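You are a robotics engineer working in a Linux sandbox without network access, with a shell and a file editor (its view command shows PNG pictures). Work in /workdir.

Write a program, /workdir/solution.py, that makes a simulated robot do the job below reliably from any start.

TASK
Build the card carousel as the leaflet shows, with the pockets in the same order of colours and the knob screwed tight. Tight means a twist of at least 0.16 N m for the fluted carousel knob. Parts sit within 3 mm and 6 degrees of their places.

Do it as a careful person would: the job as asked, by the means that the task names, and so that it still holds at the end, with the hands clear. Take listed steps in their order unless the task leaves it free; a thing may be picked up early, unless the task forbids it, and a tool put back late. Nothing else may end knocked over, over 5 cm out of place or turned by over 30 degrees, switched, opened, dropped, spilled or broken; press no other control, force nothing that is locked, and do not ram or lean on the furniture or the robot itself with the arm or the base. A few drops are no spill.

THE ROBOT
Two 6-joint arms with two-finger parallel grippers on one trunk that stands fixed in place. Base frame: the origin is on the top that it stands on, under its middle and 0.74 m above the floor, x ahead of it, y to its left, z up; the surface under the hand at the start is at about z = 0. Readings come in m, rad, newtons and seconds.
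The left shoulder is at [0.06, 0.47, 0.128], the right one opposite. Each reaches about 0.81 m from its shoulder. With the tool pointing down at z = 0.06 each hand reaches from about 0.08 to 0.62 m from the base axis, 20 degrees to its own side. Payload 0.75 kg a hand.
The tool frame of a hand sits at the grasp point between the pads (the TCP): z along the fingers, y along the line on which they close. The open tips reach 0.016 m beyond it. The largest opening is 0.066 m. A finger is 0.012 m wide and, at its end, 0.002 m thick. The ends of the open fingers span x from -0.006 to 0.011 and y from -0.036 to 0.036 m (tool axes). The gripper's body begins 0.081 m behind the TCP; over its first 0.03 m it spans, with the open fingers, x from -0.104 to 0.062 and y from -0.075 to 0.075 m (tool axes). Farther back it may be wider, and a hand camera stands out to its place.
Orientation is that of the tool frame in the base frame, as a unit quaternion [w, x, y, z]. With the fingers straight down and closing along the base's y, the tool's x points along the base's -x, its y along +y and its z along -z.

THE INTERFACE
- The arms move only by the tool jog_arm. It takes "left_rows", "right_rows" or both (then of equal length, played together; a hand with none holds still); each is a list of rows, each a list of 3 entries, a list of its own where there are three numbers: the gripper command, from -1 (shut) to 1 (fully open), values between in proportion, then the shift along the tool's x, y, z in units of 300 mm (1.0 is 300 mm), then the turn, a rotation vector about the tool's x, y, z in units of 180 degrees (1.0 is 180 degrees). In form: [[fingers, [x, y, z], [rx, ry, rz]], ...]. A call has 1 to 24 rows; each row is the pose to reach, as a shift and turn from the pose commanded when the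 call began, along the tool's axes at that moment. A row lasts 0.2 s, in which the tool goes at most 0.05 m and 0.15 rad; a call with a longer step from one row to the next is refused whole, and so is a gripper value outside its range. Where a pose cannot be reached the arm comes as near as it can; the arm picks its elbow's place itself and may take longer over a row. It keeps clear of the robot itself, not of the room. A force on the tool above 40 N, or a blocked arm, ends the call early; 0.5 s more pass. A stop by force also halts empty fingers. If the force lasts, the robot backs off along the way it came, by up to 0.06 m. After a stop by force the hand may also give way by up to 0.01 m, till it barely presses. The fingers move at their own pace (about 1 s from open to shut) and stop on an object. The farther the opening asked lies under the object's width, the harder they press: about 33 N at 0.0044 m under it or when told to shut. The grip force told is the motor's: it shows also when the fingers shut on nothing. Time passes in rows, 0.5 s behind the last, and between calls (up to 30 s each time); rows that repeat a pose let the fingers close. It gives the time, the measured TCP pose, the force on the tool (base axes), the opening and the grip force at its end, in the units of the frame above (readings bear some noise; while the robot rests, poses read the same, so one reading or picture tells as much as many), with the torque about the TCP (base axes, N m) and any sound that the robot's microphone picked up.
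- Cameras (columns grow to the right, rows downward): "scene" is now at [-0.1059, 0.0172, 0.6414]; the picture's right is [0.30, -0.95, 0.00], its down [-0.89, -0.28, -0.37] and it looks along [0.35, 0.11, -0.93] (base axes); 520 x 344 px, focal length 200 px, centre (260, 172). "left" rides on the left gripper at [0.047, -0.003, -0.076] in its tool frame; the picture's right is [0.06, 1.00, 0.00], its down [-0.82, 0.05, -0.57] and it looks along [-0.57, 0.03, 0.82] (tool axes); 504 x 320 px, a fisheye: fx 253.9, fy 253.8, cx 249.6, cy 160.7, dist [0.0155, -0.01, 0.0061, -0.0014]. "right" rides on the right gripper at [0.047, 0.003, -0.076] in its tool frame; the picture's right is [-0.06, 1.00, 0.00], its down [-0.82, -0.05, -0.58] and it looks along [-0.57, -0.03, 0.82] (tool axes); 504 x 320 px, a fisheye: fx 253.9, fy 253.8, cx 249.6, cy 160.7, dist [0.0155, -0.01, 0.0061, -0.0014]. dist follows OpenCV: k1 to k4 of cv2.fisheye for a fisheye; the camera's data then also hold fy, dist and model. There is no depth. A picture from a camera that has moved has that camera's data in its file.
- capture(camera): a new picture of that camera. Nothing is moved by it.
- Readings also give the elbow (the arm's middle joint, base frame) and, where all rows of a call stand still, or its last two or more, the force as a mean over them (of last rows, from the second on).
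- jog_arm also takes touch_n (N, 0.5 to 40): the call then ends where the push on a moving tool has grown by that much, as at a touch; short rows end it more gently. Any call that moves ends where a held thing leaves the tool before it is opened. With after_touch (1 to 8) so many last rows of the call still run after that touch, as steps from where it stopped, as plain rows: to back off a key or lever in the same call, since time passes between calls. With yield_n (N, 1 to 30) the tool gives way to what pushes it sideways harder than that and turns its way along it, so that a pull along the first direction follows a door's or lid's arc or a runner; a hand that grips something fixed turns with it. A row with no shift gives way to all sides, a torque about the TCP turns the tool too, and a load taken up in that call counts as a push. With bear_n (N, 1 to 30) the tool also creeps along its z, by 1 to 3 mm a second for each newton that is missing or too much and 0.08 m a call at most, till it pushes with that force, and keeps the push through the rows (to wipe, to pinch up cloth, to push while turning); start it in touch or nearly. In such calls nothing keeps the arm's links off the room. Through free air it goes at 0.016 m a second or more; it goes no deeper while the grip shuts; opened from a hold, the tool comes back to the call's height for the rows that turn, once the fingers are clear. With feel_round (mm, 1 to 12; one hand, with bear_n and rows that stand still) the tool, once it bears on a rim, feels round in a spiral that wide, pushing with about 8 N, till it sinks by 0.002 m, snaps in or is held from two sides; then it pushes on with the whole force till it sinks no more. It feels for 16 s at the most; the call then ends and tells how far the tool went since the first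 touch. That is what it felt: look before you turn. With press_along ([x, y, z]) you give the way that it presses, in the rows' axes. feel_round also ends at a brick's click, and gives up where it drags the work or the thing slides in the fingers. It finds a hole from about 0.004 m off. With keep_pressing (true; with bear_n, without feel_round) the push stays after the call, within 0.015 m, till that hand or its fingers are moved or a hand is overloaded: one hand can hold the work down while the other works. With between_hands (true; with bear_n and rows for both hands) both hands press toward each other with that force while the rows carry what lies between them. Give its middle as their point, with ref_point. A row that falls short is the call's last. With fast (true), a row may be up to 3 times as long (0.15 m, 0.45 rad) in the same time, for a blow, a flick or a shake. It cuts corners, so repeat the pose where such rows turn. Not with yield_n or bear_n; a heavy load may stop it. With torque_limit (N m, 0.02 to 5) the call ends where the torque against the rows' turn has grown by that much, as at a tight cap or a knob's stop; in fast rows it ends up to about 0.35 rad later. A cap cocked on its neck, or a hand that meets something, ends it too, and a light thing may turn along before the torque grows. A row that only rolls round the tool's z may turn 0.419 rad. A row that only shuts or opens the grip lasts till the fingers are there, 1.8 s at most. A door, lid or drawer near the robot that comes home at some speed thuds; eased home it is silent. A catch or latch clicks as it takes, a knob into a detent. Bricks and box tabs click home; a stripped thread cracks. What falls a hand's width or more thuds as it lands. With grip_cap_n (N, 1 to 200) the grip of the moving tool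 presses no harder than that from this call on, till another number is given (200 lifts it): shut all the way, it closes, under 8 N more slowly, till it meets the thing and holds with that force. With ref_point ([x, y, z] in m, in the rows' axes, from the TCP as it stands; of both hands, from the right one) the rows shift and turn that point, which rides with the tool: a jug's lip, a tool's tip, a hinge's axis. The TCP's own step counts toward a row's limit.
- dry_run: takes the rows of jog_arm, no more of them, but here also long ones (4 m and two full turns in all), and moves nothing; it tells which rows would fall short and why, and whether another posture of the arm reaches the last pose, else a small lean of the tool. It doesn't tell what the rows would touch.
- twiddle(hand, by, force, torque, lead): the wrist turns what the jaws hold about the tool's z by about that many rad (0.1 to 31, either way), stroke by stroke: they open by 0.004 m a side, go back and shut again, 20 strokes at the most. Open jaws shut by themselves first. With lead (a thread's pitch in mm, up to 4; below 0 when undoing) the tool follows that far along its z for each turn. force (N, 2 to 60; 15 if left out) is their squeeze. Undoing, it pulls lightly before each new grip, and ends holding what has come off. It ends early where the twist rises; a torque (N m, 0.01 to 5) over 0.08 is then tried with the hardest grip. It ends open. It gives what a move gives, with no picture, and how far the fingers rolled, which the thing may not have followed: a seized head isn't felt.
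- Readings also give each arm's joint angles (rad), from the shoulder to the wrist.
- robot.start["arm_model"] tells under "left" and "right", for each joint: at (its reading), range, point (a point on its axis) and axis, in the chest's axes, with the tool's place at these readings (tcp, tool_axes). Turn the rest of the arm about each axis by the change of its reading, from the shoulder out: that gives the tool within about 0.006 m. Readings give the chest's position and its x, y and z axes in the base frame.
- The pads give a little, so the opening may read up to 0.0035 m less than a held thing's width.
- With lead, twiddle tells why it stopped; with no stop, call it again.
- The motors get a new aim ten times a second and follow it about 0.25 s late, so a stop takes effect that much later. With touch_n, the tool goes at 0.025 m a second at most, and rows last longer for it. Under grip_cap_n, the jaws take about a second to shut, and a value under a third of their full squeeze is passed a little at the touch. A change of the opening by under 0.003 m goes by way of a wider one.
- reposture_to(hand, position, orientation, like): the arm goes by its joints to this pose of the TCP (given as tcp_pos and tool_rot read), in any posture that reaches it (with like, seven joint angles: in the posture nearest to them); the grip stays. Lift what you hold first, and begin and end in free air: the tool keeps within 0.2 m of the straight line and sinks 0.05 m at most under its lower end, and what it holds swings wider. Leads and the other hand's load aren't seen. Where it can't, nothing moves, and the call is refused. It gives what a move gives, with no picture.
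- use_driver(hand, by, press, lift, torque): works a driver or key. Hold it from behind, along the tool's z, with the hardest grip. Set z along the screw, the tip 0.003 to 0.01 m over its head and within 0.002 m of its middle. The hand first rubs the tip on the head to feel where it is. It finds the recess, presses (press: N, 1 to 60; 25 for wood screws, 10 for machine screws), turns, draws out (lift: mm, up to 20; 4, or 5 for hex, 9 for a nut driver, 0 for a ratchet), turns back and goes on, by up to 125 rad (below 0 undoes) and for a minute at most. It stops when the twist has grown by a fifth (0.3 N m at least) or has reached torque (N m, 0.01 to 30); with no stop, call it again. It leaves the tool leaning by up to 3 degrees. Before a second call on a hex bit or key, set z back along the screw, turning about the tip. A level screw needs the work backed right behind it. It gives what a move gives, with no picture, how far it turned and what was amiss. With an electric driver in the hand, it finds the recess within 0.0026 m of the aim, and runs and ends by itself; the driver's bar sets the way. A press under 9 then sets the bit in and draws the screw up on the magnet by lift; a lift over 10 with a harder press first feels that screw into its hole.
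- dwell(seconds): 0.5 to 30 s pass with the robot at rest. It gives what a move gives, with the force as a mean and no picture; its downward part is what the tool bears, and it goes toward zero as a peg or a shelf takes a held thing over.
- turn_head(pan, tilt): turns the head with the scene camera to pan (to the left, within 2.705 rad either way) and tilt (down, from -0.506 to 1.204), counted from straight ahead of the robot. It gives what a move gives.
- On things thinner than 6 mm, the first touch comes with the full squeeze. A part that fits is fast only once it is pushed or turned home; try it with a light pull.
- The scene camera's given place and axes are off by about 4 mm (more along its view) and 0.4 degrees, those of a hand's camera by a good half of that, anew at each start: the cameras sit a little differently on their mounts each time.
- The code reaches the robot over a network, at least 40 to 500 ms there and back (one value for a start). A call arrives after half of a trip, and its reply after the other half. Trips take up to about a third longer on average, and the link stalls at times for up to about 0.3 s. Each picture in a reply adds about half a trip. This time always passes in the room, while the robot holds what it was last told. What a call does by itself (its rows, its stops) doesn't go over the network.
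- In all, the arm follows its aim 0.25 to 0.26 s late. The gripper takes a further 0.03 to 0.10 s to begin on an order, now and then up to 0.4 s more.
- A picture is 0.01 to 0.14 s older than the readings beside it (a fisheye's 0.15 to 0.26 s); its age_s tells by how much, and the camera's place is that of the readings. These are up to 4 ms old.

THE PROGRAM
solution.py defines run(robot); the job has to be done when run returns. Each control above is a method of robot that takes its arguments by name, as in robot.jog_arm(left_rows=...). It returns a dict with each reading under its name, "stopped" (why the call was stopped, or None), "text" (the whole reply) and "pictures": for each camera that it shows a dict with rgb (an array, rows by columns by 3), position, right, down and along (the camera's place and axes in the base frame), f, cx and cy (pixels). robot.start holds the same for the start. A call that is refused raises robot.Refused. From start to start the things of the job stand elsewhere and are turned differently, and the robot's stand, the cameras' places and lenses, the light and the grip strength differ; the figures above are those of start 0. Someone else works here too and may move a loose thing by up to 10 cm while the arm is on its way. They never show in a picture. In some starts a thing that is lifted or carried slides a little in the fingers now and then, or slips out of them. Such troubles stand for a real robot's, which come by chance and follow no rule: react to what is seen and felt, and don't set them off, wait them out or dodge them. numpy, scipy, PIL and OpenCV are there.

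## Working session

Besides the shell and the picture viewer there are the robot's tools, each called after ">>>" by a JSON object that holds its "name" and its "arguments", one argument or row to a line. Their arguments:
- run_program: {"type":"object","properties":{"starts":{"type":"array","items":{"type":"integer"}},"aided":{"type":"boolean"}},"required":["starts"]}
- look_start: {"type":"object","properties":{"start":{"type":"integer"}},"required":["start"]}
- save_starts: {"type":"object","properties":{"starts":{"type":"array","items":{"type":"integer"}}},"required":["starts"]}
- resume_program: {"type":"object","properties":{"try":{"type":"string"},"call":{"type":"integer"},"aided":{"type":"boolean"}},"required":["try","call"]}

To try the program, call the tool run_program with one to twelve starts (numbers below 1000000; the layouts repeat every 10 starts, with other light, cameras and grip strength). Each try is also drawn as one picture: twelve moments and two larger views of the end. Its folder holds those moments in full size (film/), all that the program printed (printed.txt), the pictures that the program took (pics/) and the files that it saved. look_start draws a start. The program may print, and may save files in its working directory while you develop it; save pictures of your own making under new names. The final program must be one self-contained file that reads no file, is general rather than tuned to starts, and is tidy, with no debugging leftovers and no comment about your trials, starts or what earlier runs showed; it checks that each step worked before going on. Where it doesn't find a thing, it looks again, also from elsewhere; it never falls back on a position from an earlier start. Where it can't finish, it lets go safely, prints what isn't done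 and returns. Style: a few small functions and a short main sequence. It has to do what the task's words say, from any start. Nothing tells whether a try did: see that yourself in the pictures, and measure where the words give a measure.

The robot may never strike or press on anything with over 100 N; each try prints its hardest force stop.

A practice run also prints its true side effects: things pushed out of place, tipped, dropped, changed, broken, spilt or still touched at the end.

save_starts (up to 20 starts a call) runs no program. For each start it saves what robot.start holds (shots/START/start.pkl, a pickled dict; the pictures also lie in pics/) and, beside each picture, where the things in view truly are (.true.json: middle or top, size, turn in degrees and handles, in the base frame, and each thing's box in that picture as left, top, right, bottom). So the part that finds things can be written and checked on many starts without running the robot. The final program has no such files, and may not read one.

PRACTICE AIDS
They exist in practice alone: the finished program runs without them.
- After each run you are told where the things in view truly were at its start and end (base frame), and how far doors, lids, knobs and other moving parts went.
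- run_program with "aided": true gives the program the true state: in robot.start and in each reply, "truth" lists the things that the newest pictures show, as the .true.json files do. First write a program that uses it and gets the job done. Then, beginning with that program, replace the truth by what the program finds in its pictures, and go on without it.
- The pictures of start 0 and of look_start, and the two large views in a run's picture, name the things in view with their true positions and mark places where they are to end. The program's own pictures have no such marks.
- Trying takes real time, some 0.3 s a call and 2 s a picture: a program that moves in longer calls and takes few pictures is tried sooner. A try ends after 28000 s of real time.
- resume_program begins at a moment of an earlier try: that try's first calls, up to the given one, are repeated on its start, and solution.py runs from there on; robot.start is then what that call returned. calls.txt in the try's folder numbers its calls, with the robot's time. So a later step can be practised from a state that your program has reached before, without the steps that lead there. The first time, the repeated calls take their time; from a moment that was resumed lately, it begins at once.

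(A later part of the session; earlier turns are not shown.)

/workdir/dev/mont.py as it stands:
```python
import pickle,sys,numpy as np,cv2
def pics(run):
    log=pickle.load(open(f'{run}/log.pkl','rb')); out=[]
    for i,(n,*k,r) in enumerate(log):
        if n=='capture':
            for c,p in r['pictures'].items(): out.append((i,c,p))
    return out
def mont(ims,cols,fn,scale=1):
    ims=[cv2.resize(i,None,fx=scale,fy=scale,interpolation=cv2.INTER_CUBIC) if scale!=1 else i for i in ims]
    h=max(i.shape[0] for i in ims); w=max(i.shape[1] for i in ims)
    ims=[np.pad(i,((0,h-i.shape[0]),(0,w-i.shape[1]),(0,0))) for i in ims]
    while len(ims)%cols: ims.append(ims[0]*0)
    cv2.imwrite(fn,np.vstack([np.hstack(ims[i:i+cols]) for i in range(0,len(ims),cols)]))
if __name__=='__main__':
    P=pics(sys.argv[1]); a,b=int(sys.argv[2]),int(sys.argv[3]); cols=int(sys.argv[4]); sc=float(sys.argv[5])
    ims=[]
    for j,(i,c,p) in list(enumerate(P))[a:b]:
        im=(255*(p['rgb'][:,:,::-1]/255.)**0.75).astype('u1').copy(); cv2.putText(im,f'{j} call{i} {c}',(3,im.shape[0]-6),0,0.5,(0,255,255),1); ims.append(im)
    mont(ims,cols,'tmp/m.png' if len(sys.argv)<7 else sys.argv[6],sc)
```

```bash
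cd /workdir && cat src/e_job.py
```

```text
# ---------------------------------------------------------------- picking and placing

# The tool's pose in the part's frame, and the part's pose on the table as it is put down, if it is to be turned over.
Grasp = namedtuple('Grasp', 'pose width opening squeeze flip', defaults=(0, 0.066, 25, None))
# For each shape: height of the fingertips on it, its width there, the opening to approach with (m), the squeeze (N).
GRIPS = {FOOT: (0.062, 0.010, 0.034, 30), RING: (0.002, 0.031, 0.050, 20), HUB: (0.046, 0.0236, 0.044, 30),
         POCKET: (0.010, 0.0339, 0.050, 20), KNOB: (0.010, 0.0308, 0.046, 25)}
GRIP_YAWS = {HUB: range(45, 360, 90), POCKET: (0, 180)}
SEARCH_SPOTS = np.mgrid[-0.02:0.41:0.14, -0.32:0.33:0.16].reshape(2, -1).T
TIPS = flat(3.6 * MM, 0, 16.4 * MM)  # the middle of the fingers' ends, in the tool frame


def grasps(shape, leans=(0,)):
    """Grasps from above. The pads' middle lies beside the roll axis; the knob has to lie on that axis."""
    return [Grasp(flat(0, 0, GRIPS[shape][0], yaw * DEG) @ DOWN @ pose(turn=(0, lean * DEG, 0)) @ inv(TIPS)
                  @ flat(TIPS[0, 3] * (shape is KNOB), 0), *GRIPS[shape][1:])
            for lean in leans for yaw in GRIP_YAWS.get(shape, range(0, 360, 15))]


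def pinches():
    """Grasps on a pocket's end wall or sleeve, for where the hand has no room across the pocket."""
    spots = [((x, y, z), lean, 2.1) for y, z, lean in ((7.5, 26, 0), (11.5, 28.5, 10), (2, 26, -30)) for x in (-47, 47)]
    return [Grasp(pose(MM * np.array(tips), (lean * DEG, 0, 0)) @ flat(0, 0, 0, yaw * DEG) @ DOWN @ inv(TIPS),
                  width * MM, (width + 18) * MM)
            for tips, lean, width in spots + [((0, -14, 16), 30, 26.6)] for yaw in (90, -90)]


def rescues(shape, righting):
    """Grasps on a fallen part: to turn it up by a quarter turn at most, from one lean of the hand to the other, or
    just to carry it. The hand starts with its camera on the upper side, so as to see the part."""
    turn, way = np.clip(shape.angle, -90, 90), np.sign(shape.angle)
    lean, yaws = (turn * 4 / 9, [-90 * way]) if righting else (15 * way, [-90, 90])
    flip = raised(shape.part.tipped(shape.angle - turn), 0.004) @ inv(shape.frame)
    return [Grasp(spin @ pose(handle, (lean * DEG, 0, 0)) @ flat(0, 0, -0.005, yaw * DEG) @ DOWN @ inv(TIPS),
                  shape.width, shape.width + 0.017, flip=flip @ inv(spin) if righting else None)
            for spin in alike(shape) for handle in shape.handles for yaw in yaws]


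def alike(shape):
    """The turns after which a shape looks the same."""
    return [flat(0, 0, 0, yaw) for yaw in np.arange(0, 359 * DEG, shape.symmetry or 15 * DEG)]


def backed(tool, height):
    """The pose drawn back along the fingers till it is so much higher."""
    return tool @ flat(0, 0, height / tool[2, 2])


def hover(arm, tool, height):
    """A pose over a grasp from which the hand's camera has a good view of the part."""
    return arm.lifted(tool @ flat(0.02, 0), height, tool[:3, 3])


def reaches(bench, arm, tool):
    """Can the arm come down to a pose, with a little to spare on all sides?"""
    way = bench.route(arm, hover(arm, tool, 0.06)) + [arm.eased(backed(tool, 0.03)), tool]
    near = [flat(x * MM, y * MM) @ tool for x, y in ((6, 0), (0, 6), (-6, 0), (0, -6))]
    return min(arm.reserve(T) for T in way[-4:]) > LEAST_RESERVE and arm.allows(*way, *near)


def usable(bench, name, options, least=0.0):
    """Arms, with those of the grasps that keep clear of everything and that the robot allows.

    The best come first, but those that have been tried in vain come later.
    """
    tools = [bench.places[name] @ G.pose for G in options]
    tries = [sum(norm(tool - T) < 0.4 for T in bench.tried) for tool in tools]
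    for arm in bench.nearest_arms(name):
        ratings = np.array([bench.rating(arm, tool, G.opening, name) for tool, G in zip(tools, options)])
        for i in sorted(np.flatnonzero(ratings > least), key=lambda i: -ratings[i] * 0.6 ** tries[i]):
            if reaches(bench, arm, tools[i]):
                yield arm, options[i]


def look_at(bench, name, spot):
    """Looks at a spot with a hand's camera, from two sides if need be; True if the part is in view."""
    bench.places[name] = flat(*spot)
    posts = [Grasp(flat(0, 0, height, yaw * DEG) @ DOWN @ flat(0.7 * height, 0))
             for height in (SHAPES[name].points[:, 2].max() + 0.06, 0.18) for yaw in range(0, 360, 45)]
    for arm, post in islice(usable(bench, name, posts), 2):
        arm.fingers(0.066)
        bench.travel(arm, flat(*spot) @ post.pose)
        if bench.spot(arm.look(bench.things(name)), name, stances(name), slack(20, 5, 3, 10)):
            return True
    return False


def look_for(bench, name, hints):
    """Seeks a part, standing or fallen: at the hints, where it was last, then all over the table.

    It counts as found once it turns up where the hand has looked for it.
    """
    last = bench.places.get(name, flat(0.15, 0))[:2, 3]
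    for spot in [*hints, last, *sorted(SEARCH_SPOTS, key=lambda spot: norm(spot - last))]:
        for _ in range(3):
            if not look_at(bench, name, spot):
                break
            spot, expected = bench.places[name][:2, 3], spot
            if norm(spot - expected) < 0.03:
                return
    bench.places[name] = flat(*last)
    raise Trouble(f'the {name} is not to be found')


def take_stock(bench, name, doubtful=False):
    """Finds where everything stands. The hands look for the foot or the named part if there is doubt about it."""
    missed = bench.survey()
    if 'foot' in missed:
        look_for(bench, 'foot', missed['foot'])
    if bench.is_loose(name) and (doubtful or name in missed):
        look_for(bench, name, missed.get(name, ()))


def has_part(arm):
    return arm.holds and max(0.5 * MM, arm.grasp.width - 5 * MM) < arm.gap < arm.grasp.width + 3 * MM


def check_hold(arm, view):
    """Finds how the held part lies in the fingers; it may have slid, turned, or swung about the pads."""
    shape = SHAPES[arm.holds]
    if not has_part(arm):
        raise Trouble(f'the {arm.holds} has slipped out')
    moved = lambda hold, slide, swing, yaw: (arm.tool @ pose((0, 0, slide * MM), (0, swing * DEG, 0)) @ hold
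                                             @ flat(0, 0, 0, yaw * DEG))
    turns = [(0, 0)] + [(4, 0), (-4, 0)] * (shape is POCKET) + [(0, 4), (0, -4)] * (shape is HUB)
    starts = [moved(arm.sure_hold, slide, *turn) for slide in np.arange(-15, 22, 1.5) for turn in turns]
    starts += [moved(arm.hold, 0, swing, yaw) for swing in range(-8, 9, 4) for yaw in range(-12, 13, 4) if shape is HUB]
    doubt = slack(0.7, 1, 1.5, 2)
    found, share, _ = max(fit(view, shape, starts, doubt, 1), fit(view, shape, [arm.held], doubt, 4, 2),
                          key=lambda f: f[1])
    note('  hold', round(share, 2), twist(inv(arm.grasp.pose @ inv(arm.tool) @ found)) * [1e3, 1e3, 1e3, 57, 57, 57])
    if share < LEAST_SHARE[shape] - 0.05:
        raise Trouble(f'the {arm.holds} has turned in the fingers')
    arm.hold = inv(arm.tool) @ found
    if shape.symmetry and share > 0.55:
        arm.sure_hold = arm.hold
    view.screens += [(shape, found)]
    return view


def pick(bench, arm, name, grasp):
    """Comes down on a part in stages, looking at each, then grips and lifts it."""
    shape, G, place = bench.shapes[name], grasp.pose, bench.places[name]
    above = shape.points[:, 2].max() - (G @ TIPS)[2, 3]
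    bench.tried.append(place @ G)
    arm.fingers(grasp.opening)
    bench.travel(arm, hover(arm, place @ G, above + 0.05))
    for i, height in enumerate((above + 0.012, max(0.004, above - 0.02), 0)):
        seen = bench.see(arm, arm.look(bench.things(name)), name, shape, i == 0)
        arm.move(arm.eased(backed(seen @ G, height)))
    arm.move(seen @ G)
    arm.centre(np.zeros(3), (seen @ G)[:3, 3], 0.7 * MM)
    arm.holds, arm.grasp, arm.offset = name, grasp, (seen - place)[:2, 3].clip(-0.015, 0.015)
    arm.hold = arm.sure_hold = inv(arm.tool) @ seen
    arm.fingers(0, grasp.squeeze)
    note('gap', arm.gap, twist(G @ arm.hold) * 1000)
    if not has_part(arm):
        raise Trouble(f'the grip on the {name} failed')
    arm.move(arm.lifted(arm.tool, 0.03))


def let_go(arm):
    arm.holds = None
    arm.fingers(max(arm.gap, arm.grasp.width) + 0.012)
    arm.move(arm.eased(arm.tool @ flat(0, 0, -0.03)))


def put_down(bench, arm):
    """Sets the held part on a free spot of the table, turned so as to suit both this grasp and the next."""
    name, now, flip = arm.holds, arm.held, arm.grasp.flip
    xy = arm.offset + (bench.plot if name == 'foot' else free_spot(bench, arm, name))
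    shape, hold = (bench.shapes[name], arm.hold) if flip is None else (SHAPES[name], arm.hold @ inv(flip))
    later = rescues(shape, True) if shape in FALLEN else grasps(shape)
    merit = lambda T: (bench.rating(arm, T @ inv(hold), arm.gap + 0.012, name)
                       + np.mean([max(0, bench.rating(arm, T @ G.pose, G.opening, name)) for G in later[:2]]))
    spots = sorted((flat(*xy, 0, yaw_of(now) + turn * DEG) for turn in range(0, 1 if name == 'foot' else 360, 30)),
                   key=merit, reverse=True)
    spot = next((T for T in spots if reaches(bench, arm, T @ inv(hold))), spots[0])
    above = raised(spot, 0.03) @ inv(hold)
    if flip is None and room(bench.things(name), np.linspace(now[:2, 3], xy, 30)).min() > FOOT_RADIUS + 0.004:
        arm.move(above)
    else:
        bench.travel(arm, above)
    arm.move(raised(spot, 0.003) @ inv(hold))
    arm.move(raised(spot, -0.002) @ inv(hold), free=False)
    bench.shapes[name], bench.places[name] = shape, spot
    let_go(arm)


def room(things, spots):
    """How far each spot on the table is from the nearest of the things."""
    points = np.vstack([carry(T, shape.points) for shape, T in things])
    return cKDTree(points[points[:, 2] < 0.15, :2]).query(spots)[0]


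def free_spot(bench, arm, name):
    """A roomy spot on the arm's side of the table, not far from the part's place."""
    spots = np.mgrid[0.04:0.25:0.01, 0.17:0.33:0.01].reshape(2, -1).T * (1, np.sign(arm.shoulder[1]))
    space = np.minimum(room(bench.things(name), spots), norm(spots - bench.plot, axis=1) - CAROUSEL_RADIUS)
    space -= abs(SHAPES[name].points[:, :2]).max()
    return spots[np.argmax(space.clip(max=0.045) - 0.05 * norm(spots - bench.places[name][:2, 3], axis=1))]


def holds_on(bench, name):
    """Arms and grasps to move a part with, the most fitting first. The hand may lean to get at it."""
    shape = bench.shapes[name]
    if shape in FALLEN:
        return chain(usable(bench, name, rescues(shape, True), 0.008), usable(bench, name, rescues(shape, False)))
    return chain(usable(bench, name, grasps(shape, range(-30, 31, 15))),
                 usable(bench, name, pinches() * (shape is POCKET)))


def shift(bench, name):
    """Stands a part in a better place, and up if it has fallen; if no hand can get at it, a close neighbour."""
    doubtful = bench.shapes[name] in FALLEN
    away = {other: norm((T - bench.places[name])[:2, 3]) for other, T in bench.places.items()
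            if other in STEPS and bench.is_loose(other)}
    for mover in [name] + sorted((other for other in away if 0 < away[other] < 0.125), key=away.get):
        for arm, grasp in holds_on(bench, mover):
            pick(bench, arm, mover, grasp)
            put_down(bench, arm)
            return take_stock(bench, name, doubtful)
    raise Trouble(f'the {name} cannot be got at')


def set_foot(bench):
    """Stands the foot where both arms reach it and the carousel has room; clears parts out of its way.

    It moves one thing at a time, and returns True when there is none left to move.
    """
    here = bench.places['foot'][:2, 3]
    spots = np.r_[[here], np.mgrid[0.16:0.245:0.005, -0.05:0.055:0.005].reshape(2, -1).T]
    reach = np.max([norm(spots - arm.shoulder[:2], axis=1) for arm in bench.arms], axis=0)
    space = {name: room([(SHAPES[name], T)], spots) - (FOOT_RADIUS if name in ON_POST else CAROUSEL_RADIUS)
             for name, T in bench.places.items() if name in STEPS and bench.is_loose(name)}
    fixed = room(bench.things(*PARTS), spots) - CAROUSEL_RADIUS
    cost = ((reach - 0.5).clip(0) + 3 * (reach - 0.52).clip(0)
            + 0.3 * (0.04 - fixed).clip(0) + 5 * (0.018 - fixed).clip(0)
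            + sum(0.3 * (0.035 - s).clip(0, 0.03) + 0.025 * (s < 0.008) for s in space.values()))
    best = np.argmin(cost + 0.015 * (spots != here).any(1))
    note('foot', here * 1000, spots[best] * 1000, cost[[0, best]] * 1000, {n: round(s[best] * 1000) for n, s in space.items() if s[best] < 0.04})
    bench.plot = spots[best]
    in_the_way = [name for name in space if space[name][best] < 0.008]
    if in_the_way:
        shift(bench, in_the_way[0])
    elif best:
        shift(bench, 'foot')
    return not (in_the_way or best)


# ---------------------------------------------------------------- building

PITCH, ROLL_RANGE = 1.25 * MM, 2.7
SEATED_TWIST, LEAST_TWIST, FULL_TWIST = 0.16, 0.28, 0.35  # N m as read, with some 0.05 of the wrist's friction


def entry_height(name):
    """How far above its seat a part first meets the post or its tongue."""
    return (TONGUE_TOP if name in COLOURS else POST_TOP) - SEATS[name][2, 3]


def seat_rating(bench, arm, name, seat, hold):
    tool = bench.places['foot'] @ seat @ inv(hold)
    return min(bench.rating(arm, raised(tool, h), GRIPS[SHAPES[name]][1] + 0.012, name, 'foot', 'hub', 'ring')
               for h in (0, entry_height(name) + 0.004))


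def sight(bench, arm, seat, rough=False):
    """Looks at the held part, if any, and at the seat; returns the seat's pose."""
    view = arm.look()
    return bench.see_stand(arm, check_hold(arm, view) if arm.holds else view, rough) @ seat


def approach(bench, arm, name, seat, hold):
    """Comes down over a seat. A held ring or hub hides the post, so the empty hand has been here before it."""
    over = lambda T, height: arm.eased(raised(T, entry_height(name) + height) @ inv(hold), T[:3, 3])
    bench.travel(arm, over(bench.places['foot'] @ seat, 0.042))
    if arm.holds in ON_POST:
        arm.error, arm.error_doubt = arm.error_at_post
    arm.move(over(sight(bench, arm, seat, rough=True), 0.014))
    target = sight(bench, arm, seat)
    arm.error_at_post = arm.error, arm.error_doubt
    return target


def line_up(bench, arm, seat, target):
    """Brings the held part's hole just over the post or tongue; returns the seat's pose."""
    entry, hole = entry_height(arm.holds), np.array([0, -11.45 * MM * (arm.holds in COLOURS), 0])
    arm.move(raised(target, entry + 0.005) @ inv(arm.hold))
    for _ in range(4):
        arm.centre(carry(arm.hold, hole), carry(target, hole))
        target = sight(bench, arm, seat)
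        miss = carry(inv(target) @ arm.held, hole) - hole
        note('lined up', (miss - (0, 0, entry)) * 1000, rotvec(inv(target) @ arm.held) / DEG)
        if norm(miss[:2]) < 0.7 * MM:
            break
    return target


def lower(arm, target, end):
    """Lowers the held part in short steps, till it is so high over the target or goes no farther."""
    height = lambda: (arm.held - target)[2, 3]
    goal = height()
    while end + 1.5 * MM < height() < goal + 7 * MM and has_part(arm):
        goal = max(goal - 0.013, min(end, goal - 0.003))
        arm.move(raised(target, goal) @ inv(arm.hold), pace=0.008, free=False)
        note('  lag', round((height() - goal) * 1000, 1))


def thread_on(bench, arm, seat):
    """Puts the held part a little way on the post or tongue, and checks that it has gone on."""
    name, entry = arm.holds, entry_height(arm.holds)
    target = approach(bench, arm, name, seat, arm.hold)
    for _ in range(3):
        bench.places[name] = target = line_up(bench, arm, seat, target)
        lower(arm, raised(arm.held, (target - arm.held)[2, 3]), entry - 6 * MM)
        target = sight(bench, arm, seat)
        offset = (inv(target) @ arm.held)[:3, 3]
        note('stage', (offset - (0, 0, entry)) * 1000)
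        if offset[2] < entry - 2 * MM and norm(offset[:2]) < 3 * MM:
            return target
    raise Trouble(f'the {name} has not gone on')


def insert(bench, arm, seat):
    """Takes the held part down to its seat; the knob, till its thread has taken."""
    target = thread_on(bench, arm, seat)
    if arm.holds == 'knob':
        return arm.turn(min(2, ROLL_RANGE - arm.q[5]))
    if arm.holds == 'hub':  # its bore would catch on the shoulder under the thread
        arm.move(raised(target, entry_height('hub') - 0.022) @ inv(arm.hold), pace=0.0006, free=False, wiggle=0.012)
    lower(arm, target, 0)


def fit_on_seat(bench, arm, picture, name, place):
    """Fits a part anywhere on its way down to its place; the hub may have spun there."""
    starts = [raised(place, height) for height in np.arange(0, entry_height(name) + 0.003, 0.002)]
    starts += spun(HUB, place, 45, 3) if name == 'hub' else []
    return fit(arm.look(bench.things(name), picture), SHAPES[name], starts, slack(1.5, 1.5, 2, 2), 4)


def check_seat(bench, arm, name, seat):
    """Does the part sit in its place, now that the hand is off it? If not, it is a loose part again."""
    for _ in range(3):
        view = arm.look()
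        if name == 'hub':
            bench.places[name] = fit_on_seat(bench, arm, view.lens, name, bench.places['foot'] @ seat)[0]
        place = bench.see_stand(arm, view) @ seat
        found, share, _ = fit_on_seat(bench, arm, view.lens, name, place)
        note('left', round(share, 2), twist(inv(place) @ found) * 1000)
        seen = share > LEAST_SHARE[SHAPES[name]]
        if seen and norm((found - place)[:3, 3]) < (6 if name in ON_POST else 3.5) * MM:
            return
        arm.move(arm.eased(raised(arm.tool, 0.025)))
    bench.places[name] = found if seen else upright(place)
    raise Trouble(f'the {name} does not sit in its place')


def plan(bench, name, seats):
    """An arm and a grasp that suit the part both where it stands and on its seat; it is moved till there is one."""
    for _ in range(5):
        for arm, grasp in usable(bench, name, [] if bench.shapes[name] in FALLEN else grasps(SHAPES[name])):
            if any(seat_rating(bench, arm, name, seat, inv(grasp.pose)) > 0 for seat in seats):
                return arm, grasp
        shift(bench, name)
    raise Trouble(f'no grasp suits the {name}')


def turn_seats(bench, name):
    """Sets the hub's arms askew to the robot; gives each colour the arm of the hub that lies nearest to it."""
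    foot = bench.places['foot']
    if name == 'hub':
        bench.places['foot'] = flat(*foot[:2, 3], 0, 45 * DEG)
    elif bench.built[-1:] == ['hub']:
        far = lambda T: sum(norm((T @ SEATS[n])[:2, 3] - bench.nearest_arms(n)[0].shoulder[:2]) ** 2
                            for n in COLOURS if n in bench.places)
        bench.places['foot'] = min((foot @ flat(0, 0, 0, k * 90 * DEG) for k in range(4)), key=far)


def mount(bench, name):
    turn_seats(bench, name)
    seats = [SEATS[name] @ turn for turn in alike(SHAPES[name])]
    arm, grasp = plan(bench, name, seats)
    best_seat = lambda hold: max(seats, key=lambda seat: seat_rating(bench, arm, name, seat, hold))
    arm.fingers(grasp.opening)
    if name in ON_POST and on_table(bench.places[name]):
        approach(bench, arm, name, best_seat(inv(grasp.pose)), inv(grasp.pose))
    pick(bench, arm, name, grasp)
    check_hold(arm, arm.look())
    arm.sure_hold = arm.hold
    seat = best_seat(arm.hold)
    insert(bench, arm, seat)
    let_go(arm)
    if name != 'knob':
        check_seat(bench, arm, name, seat)
    del bench.places[name]
    bench.built.append(name)


def stroke(bench, arm):
    """One stroke of the wrist with the knob in the fingers; True once the knob is tight."""
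    pressed, twists = 0.003, [0]
    arm.press(pressed)
    while arm.q[5] < ROLL_RANGE and np.mean(twists[-2:]) < FULL_TWIST and sum(t > SEATED_TWIST for t in twists) < 16:
        seated = twists[-1] > SEATED_TWIST
        if seated and pressed < 0.008:
            arm.press(0.008 - pressed)
            pressed = 0.008
        angle = min(0.04 if seated else 0.25 if bench.thread_left < PITCH else 1.4, ROLL_RANGE + 0.05 - arm.q[5])
        twists.append(arm.turn(angle))
        bench.thread_left = max(0, bench.thread_left - angle * PITCH / (2 * np.pi))
    arm.press(-pressed)
    note('stroke', round(bench.thread_left * 1000, 1), [round(t, 2) for t in twists[-12:]], arm.gap)
    return np.mean(twists[-2:]) > LEAST_TWIST


def on_knob(bench, arm, stand):
    """The grasp on the knob, where it sits on the post, that needs the least roll of the tool."""
    return max((stand @ bench.seat('knob') @ G.pose for G in grasps(KNOB)), key=lambda T: T[:3, 0] @ arm.tool[:3, 0])


def grip_knob(bench, arm):
    """Rolls the open hand back, centres it on the knob and grips."""
    arm.turn(0.1 - ROLL_RANGE - arm.q[5])
    for _ in range(3):
        goal = on_knob(bench, arm, bench.see_stand(arm, arm.look()))
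        if abs(goal[2, 3] - arm.tool[2, 3]) < 2.5 * MM and arm.centre(np.zeros(3), goal[:3, 3], 0.6 * MM) < MM:
            break
        arm.move(goal)
    if arm.fingers(0, arm.grasp.squeeze) < arm.grasp.width / 2:
        bench.built.remove('knob')
        raise Trouble('the knob is not on the post')
    if abs(arm.gap - arm.grasp.width) > 3 * MM:
        raise Trouble('the grip on the knob failed')


def tighten(bench):
    """Screws the knob down, stroke by stroke, till the twist shows that it is tight."""
    over = [arm for arm in bench.arms if norm((arm.tool - bench.places['foot'])[:2, 3]) < 0.02]
    arm = (over or bench.nearest_arms('foot'))[0]
    arm.grasp = grasps(KNOB)[0]
    arm.fingers(arm.grasp.opening)
    if not over:
        bench.travel(arm, raised(on_knob(bench, arm, bench.places['foot']), 0.05))
        arm.move(raised(on_knob(bench, arm, bench.see_stand(arm, arm.look(), rough=True)), 0.025))
    for _ in range(12):
        grip_knob(bench, arm)
        tight = stroke(bench, arm)
        arm.fingers(arm.grasp.opening)
        if tight:
            arm.move(arm.eased(raised(arm.tool, 0.03)))
            return check_seat(bench, arm, 'knob', SEATS['knob'])
    raise Trouble('the knob does not come tight')


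def recover(bench):
    """Empties the hands. A part that has slipped out is likely to lie under the hand."""
    for arm in bench.arms:
        if has_part(arm):
            put_down(bench, arm)
        elif arm.grip == -1:
            if arm.holds and bench.is_loose(arm.holds):
                bench.places[arm.holds] = upright(arm.held)
            let_go(arm)


def do_step(bench, name):
    """One step of the leaflet, tried afresh after any trouble; True if it is done."""
    bench.tried = []
    for attempt in range(8):
        try:
            recover(bench)
            take_stock(bench, name, doubtful=attempt > 0)
            if name in ON_POST:
                any(set_foot(bench) for _ in range(4))
            note('==', name, len(bench.robot.log))
            if name not in bench.built:
                mount(bench, name)
            if name == 'knob':
                tighten(bench)
            return True
        except Trouble as trouble:
            print('TROUBLE', len(bench.robot.log), trouble)
    return False


note = print


def get_ready(bench):
    for arm in bench.arms:
        arm.mount = find_mount(bench.robot.start['pictures'][arm.side], arm.side, arm.gap)
        arm.settle()
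    bench.robot.turn_head(pan=0, tilt=1.2)


def withdraw(bench):
    """Empties the hands and takes them clear."""
    for _ in range(3):
        try:
            recover(bench)
            return bench.park()
        except Trouble as trouble:
            print(f'Trouble: {trouble}.')
    print('Not done: the hands are not both empty and clear.')


def run(robot):
    bench = Bench(robot)
    get_ready(bench)
    undone = list(dropwhile(lambda name: do_step(bench, name), STEPS))
    withdraw(bench)
    print(f'Not done: {", ".join(undone)}.' if undone else 'The carousel is built and its knob is tight.')
```

```bash
cd /workdir && ls runs | tail -14; cat dev/calls.py; cat dev/show.py; cat dev/stress.py; cat dev/resume.py; cat dev/dev_solution.py
```

```text
048_start120
048_start122
049_start113
050_start120
051_start130
051_start131
051_start132
051_start133
051_start134
051_start135
051_start136
051_start137
051_start138
051_start139
"""calls.py RUN a b side"""
import pickle,numpy as np,sys
L=pickle.load(open(sys.argv[1]+'/log.pkl','rb')); a,b=int(sys.argv[2]),int(sys.argv[3]); want=sys.argv[4:] or ['knob','foot']
for i,(n,k,r) in list(enumerate(L))[a:b]:
    if n=='capture':
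        tr=r.get('truth',[]); tr=tr if isinstance(tr,list) else tr['things']
        print(i,'cap',k['camera'],[(t['name'].split()[0][:3]+t['name'][-4:],t['centre'],t['yaw'],t['tilt']) for t in tr if any(w in t['name'] for w in want)])
    elif n not in ('start','dry_run'):
        s='left' if 'left_rows' in k or k.get('hand')=='left' else 'right'
        print(i,n[:3],s[0],len(k.get(s+'_rows',[])),r['t'],'roll',r[s+'_joint angles'][-1],r[s+'_tcp_pos'],'gap',r[s+'_finger_gap'],r[s+'_gripper_force'],'F',r[s+'_wrist_force'],'T',r[s+'_torque'][2],[l[:90] for l in r['text'].split('\n') if not l.startswith(('left_','right_','right j','left j','chest','head','t:'))] or '')
"""show.py RUN a b cols scale [crop x0,y0,x1,y1] : pictures a..b (index among pictures) with fit overlays"""
import sys,pickle,numpy as np,cv2; sys.path.insert(0,'/workdir/dev')
from mont import mont,pics
run=sys.argv[1]; P=pics(run); F=pickle.load(open(run+'/fits.pkl','rb'))
sel=[max(j for j,p in enumerate(P) if p[0]<=int(x)) for x in sys.argv[2][1:].split(',')] if sys.argv[2][0]=='c' else [int(x) for x in sys.argv[2].split(',')] if ',' in sys.argv[2] else range(*map(int,sys.argv[2].split(':')))
cols=int(sys.argv[3]); s=float(sys.argv[4]); crop=[int(x) for x in sys.argv[5].split(',')] if len(sys.argv)>5 else None
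ims=[]
for j in sel:
    if j>=len(P): break
    i,c,p=P[j]; im=cv2.resize((255*(p['rgb'][:,:,::-1]/255.)**.75).astype('u1'),None,fx=s,fy=s,interpolation=cv2.INTER_CUBIC); txt=f'{j} c{i}'
    FF=[f for f in F if f['call']==i]
    for k,f in enumerate([max((f for f in FF if f['shape']==n),key=lambda f:f['share']) for n in dict.fromkeys(f['shape'] for f in FF)]):
        if len(sys.argv)<=6:
            for q in f['pixels']: cv2.circle(im,tuple(((q+.5)*s-.5).round().astype(int).tolist()),0,[(0,255,0),(255,0,255),(0,255,255)][k%3],-1)
        txt+=f" {f['shape'][:4]} {f['share']:.2f}"
    if crop and c!='scene': im=np.ascontiguousarray(im[int(crop[1]*s):int(crop[3]*s),int(crop[0]*s):int(crop[2]*s)])
    elif crop: im=cv2.resize(im,(int((crop[2]-crop[0])*s),int((crop[3]-crop[1])*s)))
    cv2.putText(im,txt,(3,im.shape[0]-6),0,0.45,(0,255,255),1); ims.append(im)
mont(ims,cols,'/workdir/tmp/m.png'); print(len(P),'pictures')
"""drops each part once (with some chance) at a random point of its first carry"""
import sys; sys.path[:0]=['/workdir/dev','/workdir']
import core,hooks,numpy as np
def run(robot):
    rng=np.random.default_rng(int(abs(robot.start['pictures']['scene']['rgb'].astype(int).sum())))
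    due={n for n in core.STEPS if rng.random()<0.55}
    play=core.Arm.play_rows
    def play_rows(self,aims,**k):
        if self.holds in due and len(aims)>15 and sys._getframe(3).f_code.co_name=='approach':
            due.discard(self.holds)
            n=int(rng.uniform(0.03,0.3 if rng.random()<0.65 else 0.85)*len(aims))+1
            play(self,aims[:n])
            core.print('DROP',self.holds,len(self.robot.log),self.held[:3,3]*1e3)
            self.fingers(self.gap+0.006); self.fingers(0); self.settle()
            raise core.Trouble('dropped')
        return play(self,aims,**k)
    core.Arm.play_rows=play_rows
    try: hooks.wrap_run(core,robot)
    finally: core.Arm.play_rows=play
"""resume wrapper: picks the case by robot time, restores the state, runs the remaining steps (or only STEPS[:n])"""
import sys; sys.path[:0]=['/workdir/dev','/workdir']
import core,hooks,pickle
CASES=[('048_start113',115,('ring',)),('048_start120',80,('hub',))]
def entry(robot):
    T={c:pickle.load(open('/workdir/runs/%s/log.pkl'%c[0],'rb')) for c in CASES}
    tm=lambda c:[r['t'] for n,k,r in T[c][:c[1]+1] if 't' in r][-1]
    RUN,CALL,NAMES=min(CASES,key=lambda c:abs(tm(c)-robot.start['t']))
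    b=hooks.restore(core,robot,'/workdir/runs/'+RUN,CALL)
    for a in b.arms: a.read(robot.start)
    if not NAMES:
        core.check_seat(b,b.arms[0],'hub',core.SEATS['hub']); core.print('seat ok')
    for name in NAMES: core.print(name,core.do_step(b,name))
    core.withdraw(b)
def run(robot): hooks.wrap_run(core,robot,entry)
import sys; sys.path[:0]=['/workdir/dev','/workdir']
import core,hooks
def run(robot): hooks.wrap_run(core,robot)
```

```bash
cd /workdir && for r in runs/051*133* runs/051*132* runs/051*137*; do echo == $r; grep -n -E "TROUBLE|DROP|drop|==|Not done" $r/printed.txt | head -30; done
```

```text
== runs/051_start133
1:DROP ring 50 [177.6 -21.5 189.5]
2:TROUBLE 53 dropped
3:TROUBLE 165 the ring is not where it was
4:TROUBLE 205 the right arm fell short: stopped in row 13 (right hand): the force on the tool passed its limit at 40 N (the readings are from after the stop); the commanded pose is now the measured one
5:TROUBLE 226 the ring is not where it was
6:TROUBLE 246 the grip on the ring failed
7:TROUBLE 328 the ring cannot be got at
8:TROUBLE 466 the ring cannot be got at
9:TROUBLE 538 the ring cannot be got at
10:Not done: ring, hub, green, blue, yellow, red, knob.
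== runs/051_start132
1:DROP hub 112 [ 98.2 133.6 150.2]
2:TROUBLE 115 dropped
3:TROUBLE 348 the hub is not to be found
4:TROUBLE 578 the hub is not to be found
5:TROUBLE 808 the hub is not to be found
6:TROUBLE 1038 the hub is not to be found
7:TROUBLE 1268 the hub is not to be found
8:TROUBLE 1498 the hub is not to be found
9:TROUBLE 1729 the hub is not to be found
10:Not done: hub, green, blue, yellow, red, knob.
== runs/051_start137
1:DROP ring 33 [146.  -83.7 190.2]
2:TROUBLE 36 dropped
3:TROUBLE 119 the ring is not where it was
4:TROUBLE 441 the ring is not to be found
5:TROUBLE 691 the ring is not to be found
6:TROUBLE 962 the ring is not to be found
7:TROUBLE 1225 the ring is not to be found
8:TROUBLE 1472 the ring is not to be found
9:TROUBLE 1754 the ring is not to be found
10:Not done: ring, hub, green, blue, yellow, red, knob.
```

```bash
cd /workdir && python dev/calls.py runs/051_start133 160 250 ring foot | cut -c1-230; ls runs/051_start133 runs/051_start132
```

```text
160 cap right [('carfoot', [0.179, 0.011, 0.057], -9.0, 0), ('whiring', [0.161, -0.027, 0.019], -9.0, 9)]
161 jog r 9 389.2 roll 0.984 [0.3638, -0.3035, 0.0622] gap 0.0481 0.1 F [-6.0, 0.5, 0.2] T -0.23 
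162 cap right [('carfoot', [0.179, 0.011, 0.057], -9.0, 0), ('whiring', [0.161, -0.027, 0.019], -9.0, 9)]
163 jog r 8 392.8 roll 0.759 [0.3772, -0.2868, 0.034] gap 0.0481 0.0 F [7.9, 1.1, -0.8] T 0.22 
164 cap right [('carfoot', [0.179, 0.011, 0.057], -9.0, 0), ('whiring', [0.161, -0.027, 0.019], -9.0, 9)]
165 jog r 24 399.4 roll -0.073 [0.3003, -0.4565, 0.2609] gap 0.0481 0.0 F [11.1, -0.1, 6.3] T -0.05 
166 jog r 3 400.8 roll -0.075 [0.3002, -0.4565, 0.261] gap 0.0481 0.2 F [-1.3, 0.1, -1.9] T -0.02 
167 cap scene [('carfoot', [0.179, 0.011, 0.057], -9.0, 0), ('whiring', [0.161, -0.027, 0.019], -9.0, 9)]
169 jog r 3 410.9 roll -0.075 [0.3005, -0.457, 0.2617] gap 0.066 0.0 F [2.0, 0.7, -0.3] T 0.05 
170 jog r 24 416.4 roll -0.958 [0.2569, -0.2893, 0.1861] gap 0.066 0.2 F [0.8, 0.2, 5.8] T -0.01 
171 jog r 8 418.9 roll -0.96 [0.2542, -0.2923, 0.0669] gap 0.066 0.1 F [1.7, 2.3, 0.2] T 0.05 
172 cap right [('carfoot', [0.179, 0.011, 0.057], -9.0, 0), ('whiring', [0.161, -0.027, 0.019], -9.0, 9)]
174 jog r 3 422.4 roll -0.96 [0.2543, -0.2924, 0.0669] gap 0.066 0.2 F [1.9, 2.6, 1.1] T 0.06 
175 jog r 24 428.0 roll 0.382 [0.252, -0.2268, 0.2081] gap 0.066 0.0 F [-6.2, -7.6, -6.2] T 0.03 
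176 jog r 15 431.9 roll 0.838 [0.2455, -0.2047, 0.067] gap 0.066 0.1 F [0.8, 0.8, 0.7] T 0.01 
177 cap right [('carfoot', [0.179, 0.011, 0.057], -9.0, 0), ('whiring', [0.161, -0.027, 0.019], -9.0, 9)]
179 jog r 3 438.4 roll 0.838 [0.2455, -0.2044, 0.0672] gap 0.066 0.0 F [1.1, 0.5, -0.2] T -0.03 
180 jog r 24 444.2 roll -0.11 [0.2315, -0.3029, 0.2092] gap 0.066 0.0 F [4.2, 5.1, -0.2] T -0.04 
181 jog r 22 449.4 roll -1.134 [0.2959, -0.3216, 0.1781] gap 0.066 0.1 F [-5.2, -3.0, -4.6] T -0.01 
182 cap right [('carfoot', [0.179, 0.011, 0.057], -9.0, 0), ('whiring', [0.161, -0.027, 0.019], -9.0, 9)]
184 jog l 3 454.5 roll 0.002 [0.3309, 0.4735, 0.2598] gap 0.0657 0.0 F [0.2, 0.1, 0.3] T 0.04 
185 jog r 24 460.2 roll -0.082 [0.3021, -0.458, 0.26] gap 0.066 0.1 F [-8.8, 0.6, -8.5] T 0.02 
186 jog r 4 461.9 roll -0.079 [0.3022, -0.4581, 0.2602] gap 0.066 0.1 F [1.9, -0.9, -0.7] T 0.0 
187 jog l 24 467.5 roll 0.524 [0.1329, 0.2109, 0.2054] gap 0.0657 0.0 F [1.4, -4.0, 5.6] T -0.06 
188 jog l 9 470.1 roll 0.532 [0.1492, 0.1369, 0.1781] gap 0.0657 0.0 F [-0.2, -2.5, 0.2] T 0.0 
189 cap left [('carfoot', [0.179, 0.011, 0.057], -9.0, 0), ('whiring', [0.161, -0.027, 0.019], -9.0, 9)]
191 jog r 3 476.2 roll -0.079 [0.302, -0.458, 0.261] gap 0.066 0.1 F [1.2, -1.1, 0.1] T -0.03 
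192 jog l 24 481.8 roll 0.091 [0.3268, 0.4117, 0.2518] gap 0.0657 0.1 F [-8.7, 0.9, -6.8] T 0.05 
193 jog l 9 484.5 roll 0.007 [0.3322, 0.4712, 0.2589] gap 0.0657 0.0 F [-1.7, 0.0, -2.2] T -0.03 
194 jog r 24 490.1 roll -0.634 [0.2052, -0.2068, 0.2074] gap 0.066 0.1 F [-4.5, -8.5, -4.9] T 0.02 
195 jog r 16 494.2 roll -0.641 [0.2735, -0.0925, 0.0651] gap 0.066 0.0 F [-1.2, -1.8, -0.4] T -0.01 
196 cap right [('carfoot', [0.179, 0.011, 0.057], -9.0, 0), ('whiring', [0.161, -0.027, 0.019], -9.0, 9)]
198 jog r 3 498.2 roll -0.641 [0.2742, -0.0923, 0.0658] gap 0.066 0.1 F [-1.7, -2.2, -3.0] T 0.01 
199 jog r 15 502.1 roll -0.745 [0.2771, -0.1654, 0.1749] gap 0.066 0.0 F [5.1, 6.8, 2.0] T -0.01 
200 cap right [('carfoot', [0.179, 0.011, 0.057], -9.0, 0), ('whiring', [0.161, -0.027, 0.019], -9.0, 9)]
202 jog r 3 506.6 roll -0.745 [0.277, -0.1657, 0.175] gap 0.066 0.0 F [4.0, 5.6, 2.2] T 0.01 
203 jog r 15 510.0 roll -0.895 [0.2766, -0.25, 0.0852] gap 0.066 0.1 F [-2.3, -1.8, -6.6] T 0.0 ['stops so far: 1, the hardest at 40 N', 'stopped in row 13 (right hand): the force on the tool passed its limit at 40 N (the readin']
204 rep r 0 511.0 roll -0.897 [0.2767, -0.25, 0.0857] gap 0.066 0.0 F [1.3, 1.4, -1.0] T -0.02 ['stops so far: 1, the hardest at 40 N']
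205 jog r 24 516.6 roll -0.209 [0.2965, -0.4282, 0.2513] gap 0.066 0.0 F [-7.7, -0.5, -7.8] T 0.03 ['stops so far: 1, the hardest at 40 N']
206 jog r 8 519.1 roll -0.075 [0.3009, -0.4569, 0.26] gap 0.066 0.1 F [1.7, 0.6, -1.1] T -0.03 ['stops so far: 1, the hardest at 40 N']
207 cap scene [('carfoot', [0.179, 0.011, 0.057], -9.0, 0), ('whiring', [0.161, -0.027, 0.019], -9.0, 9)]
209 jog r 3 528.6 roll -0.075 [0.3007, -0.4573, 0.2605] gap 0.066 0.1 F [1.6, 0.0, -0.6] T -0.01 ['stops so far: 1, the hardest at 40 N']
210 jog r 24 534.3 roll 0.798 [0.2145, -0.265, 0.2099] gap 0.066 0.0 F [-5.6, -8.6, -3.3] T 0.02 ['stops so far: 1, the hardest at 40 N']
211 jog r 10 537.1 roll 0.794 [0.2256, -0.2512, 0.0675] gap 0.066 0.1 F [2.3, 3.1, -1.0] T -0.03 ['stops so far: 1, the hardest at 40 N']
212 cap right [('carfoot', [0.179, 0.011, 0.057], -9.0, 0), ('whiring', [0.161, -0.027, 0.019], -9.0, 9)]
214 jog r 3 545.1 roll 0.794 [0.2259, -0.2513, 0.0676] gap 0.066 0.1 F [1.1, 1.9, 0.2] T -0.02 ['stops so far: 1, the hardest at 40 N']
215 jog r 18 549.5 roll 0.681 [0.2528, -0.2684, 0.0656] gap 0.066 0.0 F [4.8, 4.1, 1.1] T 0.0 ['stops so far: 1, the hardest at 40 N']
216 cap right [('carfoot', [0.179, 0.011, 0.057], -9.0, 0), ('whiring', [0.161, -0.027, 0.019], -9.0, 9)]
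218 jog r 3 556.1 roll 0.681 [0.2528, -0.2682, 0.0659] gap 0.066 0.1 F [2.0, 0.9, -1.8] T 0.01 ['stops so far: 1, the hardest at 40 N']
219 jog r 17 560.4 roll 0.901 [0.1784, -0.2741, 0.1815] gap 0.066 0.2 F [1.6, 5.1, 1.3] T -0.04 ['stops so far: 1, the hardest at 40 N']
220 cap right [('carfoot', [0.179, 0.011, 0.057], -9.0, 0), ('whiring', [0.161, -0.027, 0.019], -9.0, 9)]
222 jog r 3 568.6 roll 0.899 [0.1785, -0.2745, 0.1814] gap 0.0479 0.1 F [0.7, 1.9, -0.1] T -0.02 ['stops so far: 1, the hardest at 40 N']
223 jog r 24 574.3 roll -0.501 [0.2453, -0.3105, 0.211] gap 0.0479 0.1 F [-3.2, 0.2, -1.4] T -0.02 ['stops so far: 1, the hardest at 40 N']
224 jog r 20 579.1 roll -1.11 [0.2889, -0.2716, 0.0912] gap 0.0479 0.0 F [-1.8, -0.8, -0.8] T 0.03 ['stops so far: 1, the hardest at 40 N']
225 cap right [('carfoot', [0.179, 0.011, 0.057], -9.0, 0), ('whiring', [0.161, -0.027, 0.019], -9.0, 9)]
226 jog r 24 585.7 roll -0.239 [0.2998, -0.4369, 0.2522] gap 0.0479 0.0 F [-8.8, -0.2, -7.8] T 0.0 ['stops so far: 1, the hardest at 40 N']
227 jog r 8 588.1 roll -0.07 [0.3017, -0.4567, 0.2599] gap 0.0479 0.0 F [-1.5, -1.2, -2.9] T -0.01 ['stops so far: 1, the hardest at 40 N']
228 cap scene [('carfoot', [0.179, 0.011, 0.057], -9.0, 0), ('whiring', [0.161, -0.027, 0.019], -9.0, 9)]
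230 jog r 3 599.3 roll -0.07 [0.3019, -0.4567, 0.2608] gap 0.0658 0.1 F [1.1, 0.0, 0.4] T -0.02 ['stops so far: 1, the hardest at 40 N']
231 jog r 24 604.9 roll 0.794 [0.2165, -0.2643, 0.2096] gap 0.0658 0.0 F [-5.3, -8.8, -4.4] T 0.01 ['stops so far: 1, the hardest at 40 N']
232 jog r 10 607.8 roll 0.794 [0.2272, -0.2519, 0.0663] gap 0.0658 0.1 F [-0.9, 0.8, -0.4] T 0.0 ['stops so far: 1, the hardest at 40 N']
233 cap right [('carfoot', [0.179, 0.011, 0.057], -9.0, 0), ('whiring', [0.161, -0.027, 0.019], -9.0, 9)]
235 jog r 3 615.0 roll 0.794 [0.2276, -0.2511, 0.0669] gap 0.0481 0.1 F [-0.8, 0.7, -0.8] T -0.01 ['stops so far: 1, the hardest at 40 N']
236 jog r 24 620.6 roll 2.065 [0.28, -0.2463, 0.2041] gap 0.0481 0.0 F [2.3, 3.3, 5.8] T 0.08 ['stops so far: 1, the hardest at 40 N']
237 jog r 12 623.8 roll 2.269 [0.2927, -0.2459, 0.0965] gap 0.0481 0.0 F [4.8, 3.5, 0.7] T 0.08 ['stops so far: 1, the hardest at 40 N']
238 cap right [('carfoot', [0.179, 0.011, 0.057], -9.0, 0), ('whiring', [0.161, -0.027, 0.019], -9.0, 9)]
239 jog r 9 627.4 roll 2.721 [0.3043, -0.2759, 0.067] gap 0.0481 0.0 F [-1.5, -1.4, 0.4] T 0.07 ['stops so far: 1, the hardest at 40 N']
240 cap right [('carfoot', [0.179, 0.011, 0.057], -9.0, 0), ('whiring', [0.161, -0.027, 0.019], -9.0, 9)]
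241 jog r 10 631.2 roll 2.234 [0.322, -0.2761, 0.0372] gap 0.0481 0.1 F [-3.4, -1.9, -1.3] T -0.1 ['stops so far: 1, the hardest at 40 N']
242 cap right [('carfoot', [0.179, 0.011, 0.057], -9.0, 0), ('whiring', [0.161, -0.027, 0.019], -9.0, 9)]
243 jog r 5 634.3 roll 2.316 [0.3407, -0.2724, 0.0312] gap 0.0481 0.1 F [-0.3, -0.5, -0.1] T 0.02 ['stops so far: 1, the hardest at 40 N']
244 jog r 4 636.0 roll 2.309 [0.3405, -0.2727, 0.0297] gap 0.0483 0.3 F [-5.5, -2.5, -2.2] T -0.12 ['stops so far: 1, the hardest at 40 N']
245 jog r 3 638.6 roll 2.304 [0.3404, -0.272, 0.0304] gap 0.0118 21.1 F [-5.0, -3.2, 1.3] T 0.22 ['stops so far: 1, the hardest at 40 N']
246 jog r 3 640.4 roll 2.311 [0.3408, -0.2721, 0.0305] gap 0.0428 0.2 F [-1.7, -0.8, 0.0] T 0.0 ['stops so far: 1, the hardest at 40 N']
247 jog r 5 642.2 roll 2.325 [0.3396, -0.2798, 0.0593] gap 0.0428 0.1 F [-1.1, -0.2, -1.7] T -0.04 ['stops so far: 1, the hardest at 40 N']
248 jog r 24 647.9 roll 1.443 [0.2959, -0.4004, 0.2419] gap 0.0428 0.1 F [-0.6, 0.6, -7.5] T -0.03 ['stops so far: 1, the hardest at 40 N']
249 jog r 24 653.5 roll 0.012 [0.3063, -0.4809, 0.2719] gap 0.0428 0.1 F [-8.0, 0.6, -8.1] T 0.01 ['stops so far: 1, the hardest at 40 N']
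runs/051_start132:
calls.txt
film
film.png
fits.pkl
log.pkl
notes.txt
pics
printed.txt
solution.py
states.pkl

runs/051_start133:
calls.txt
film
film.png
fits.pkl
log.pkl
notes.txt
pics
printed.txt
solution.py
states.pkl
```

```bash
cd /workdir && python dev/show.py runs/051_start133 c56,62,160,172,189,196,200,212,240 3 1 && sed -n 1,60p runs/051_start133/notes.txt | cut -c1-160
```

```text
114 pictures
find foot
  part 0 [186.5  62.9  -0. ] 0.91 0.88
find red
  part 0 [ 203.5 -130.9   -0. ] 0.94 0.87
find yellow
  part 0 [190.8 304.3  -0. ] 0.93 0.84
find green
  part 0 [  58.2 -324.    -0. ] 0.85 0.68
find blue
  part 0 [349.3 284.1  -0. ] 0.93 0.9
find hub
  part 0 [ 64.2 309.5   0. ] 0.91 0.67
find ring
  part 0 [ 204.1 -332.8   -0. ] 0.84 0.51
find knob
  part 0 [  49.7 -112.1   -0. ] 1.0 0.92
foot [186.5  62.9] [180.  15.] [129.9   8.1] {'red': 8}
post 0.78 [78. 31. 33. 72.] [-0.1 -0.8 -0.2] 1.2
post 0.79 [73. 70. 41. 79.] [ 0.  -0.3 -0.1] 1.4
post 0.83 [83. 61. 41. 32.] [0.  0.  0.1] 0.1
gap 0.0095 [-0.1  0.3 -0.4 -0.6  2.1  0.1]
find foot
  part 0 [178.7  15.6   0. ] 0.93 0.9
find red
  part 0 [ 203.5 -131.    -0. ] 0.95 0.88
find yellow
  part 0 [190.9 304.4  -0. ] 0.91 0.82
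find green
  part 0 [  58.2 -324.    -0. ] 0.84 0.68
find blue
  part 0 [349.3 284.2  -0. ] 0.94 0.9
find hub
  part 0 [ 64.2 309.6   0. ] 0.91 0.66
find ring
  part 0 [ 204.1 -332.8   -0. ] 0.84 0.51
find knob
  part 0 [  49.7 -112.1   -0. ] 1.0 0.92
foot [178.7  15.6] [178.7  15.6] [7.8 7.8] {'red': 9}
== ring 28
post 0.68 [68. 30. 28. 31.] [-1.5  2.4 -0.3] 5.2
post 0.68 [68. 66. 38. 36.] [-0.1  0.  -0.1] 0.1
gap 0.031 [ 0.2  0.3 -0.1  3.3 -2.8  1.9]
  hold 0.95 [-0.3 -0.2  1.1 -0.7  0.8 -0.1]
DROP ring 50 [177.6 -21.5 189.5]
TROUBLE 53 dropped
find foot
  part 0 [179.5  15.6  -0. ] 0.91 0.83
find red
  part 0 [ 203.5 -130.9   -0. ] 0.95 0.87
find yellow
  part 0 [190.8 304.3  -0. ] 0.92 0.83
find green
  part 0 [  58.5 -324.5   -0. ] 0.85 0.69
find blue
  part 0 [349.2 284.2  -0. ] 0.93 0.9
find hub
  part 0 [ 64.2 309.5   0. ] 0.9 0.67
find ring
  part 0 [-112.2  347.8   -0. ] 0.36 0.03
  part 0 [-115.2   55.9   -0. ] 0.41 0.03
```

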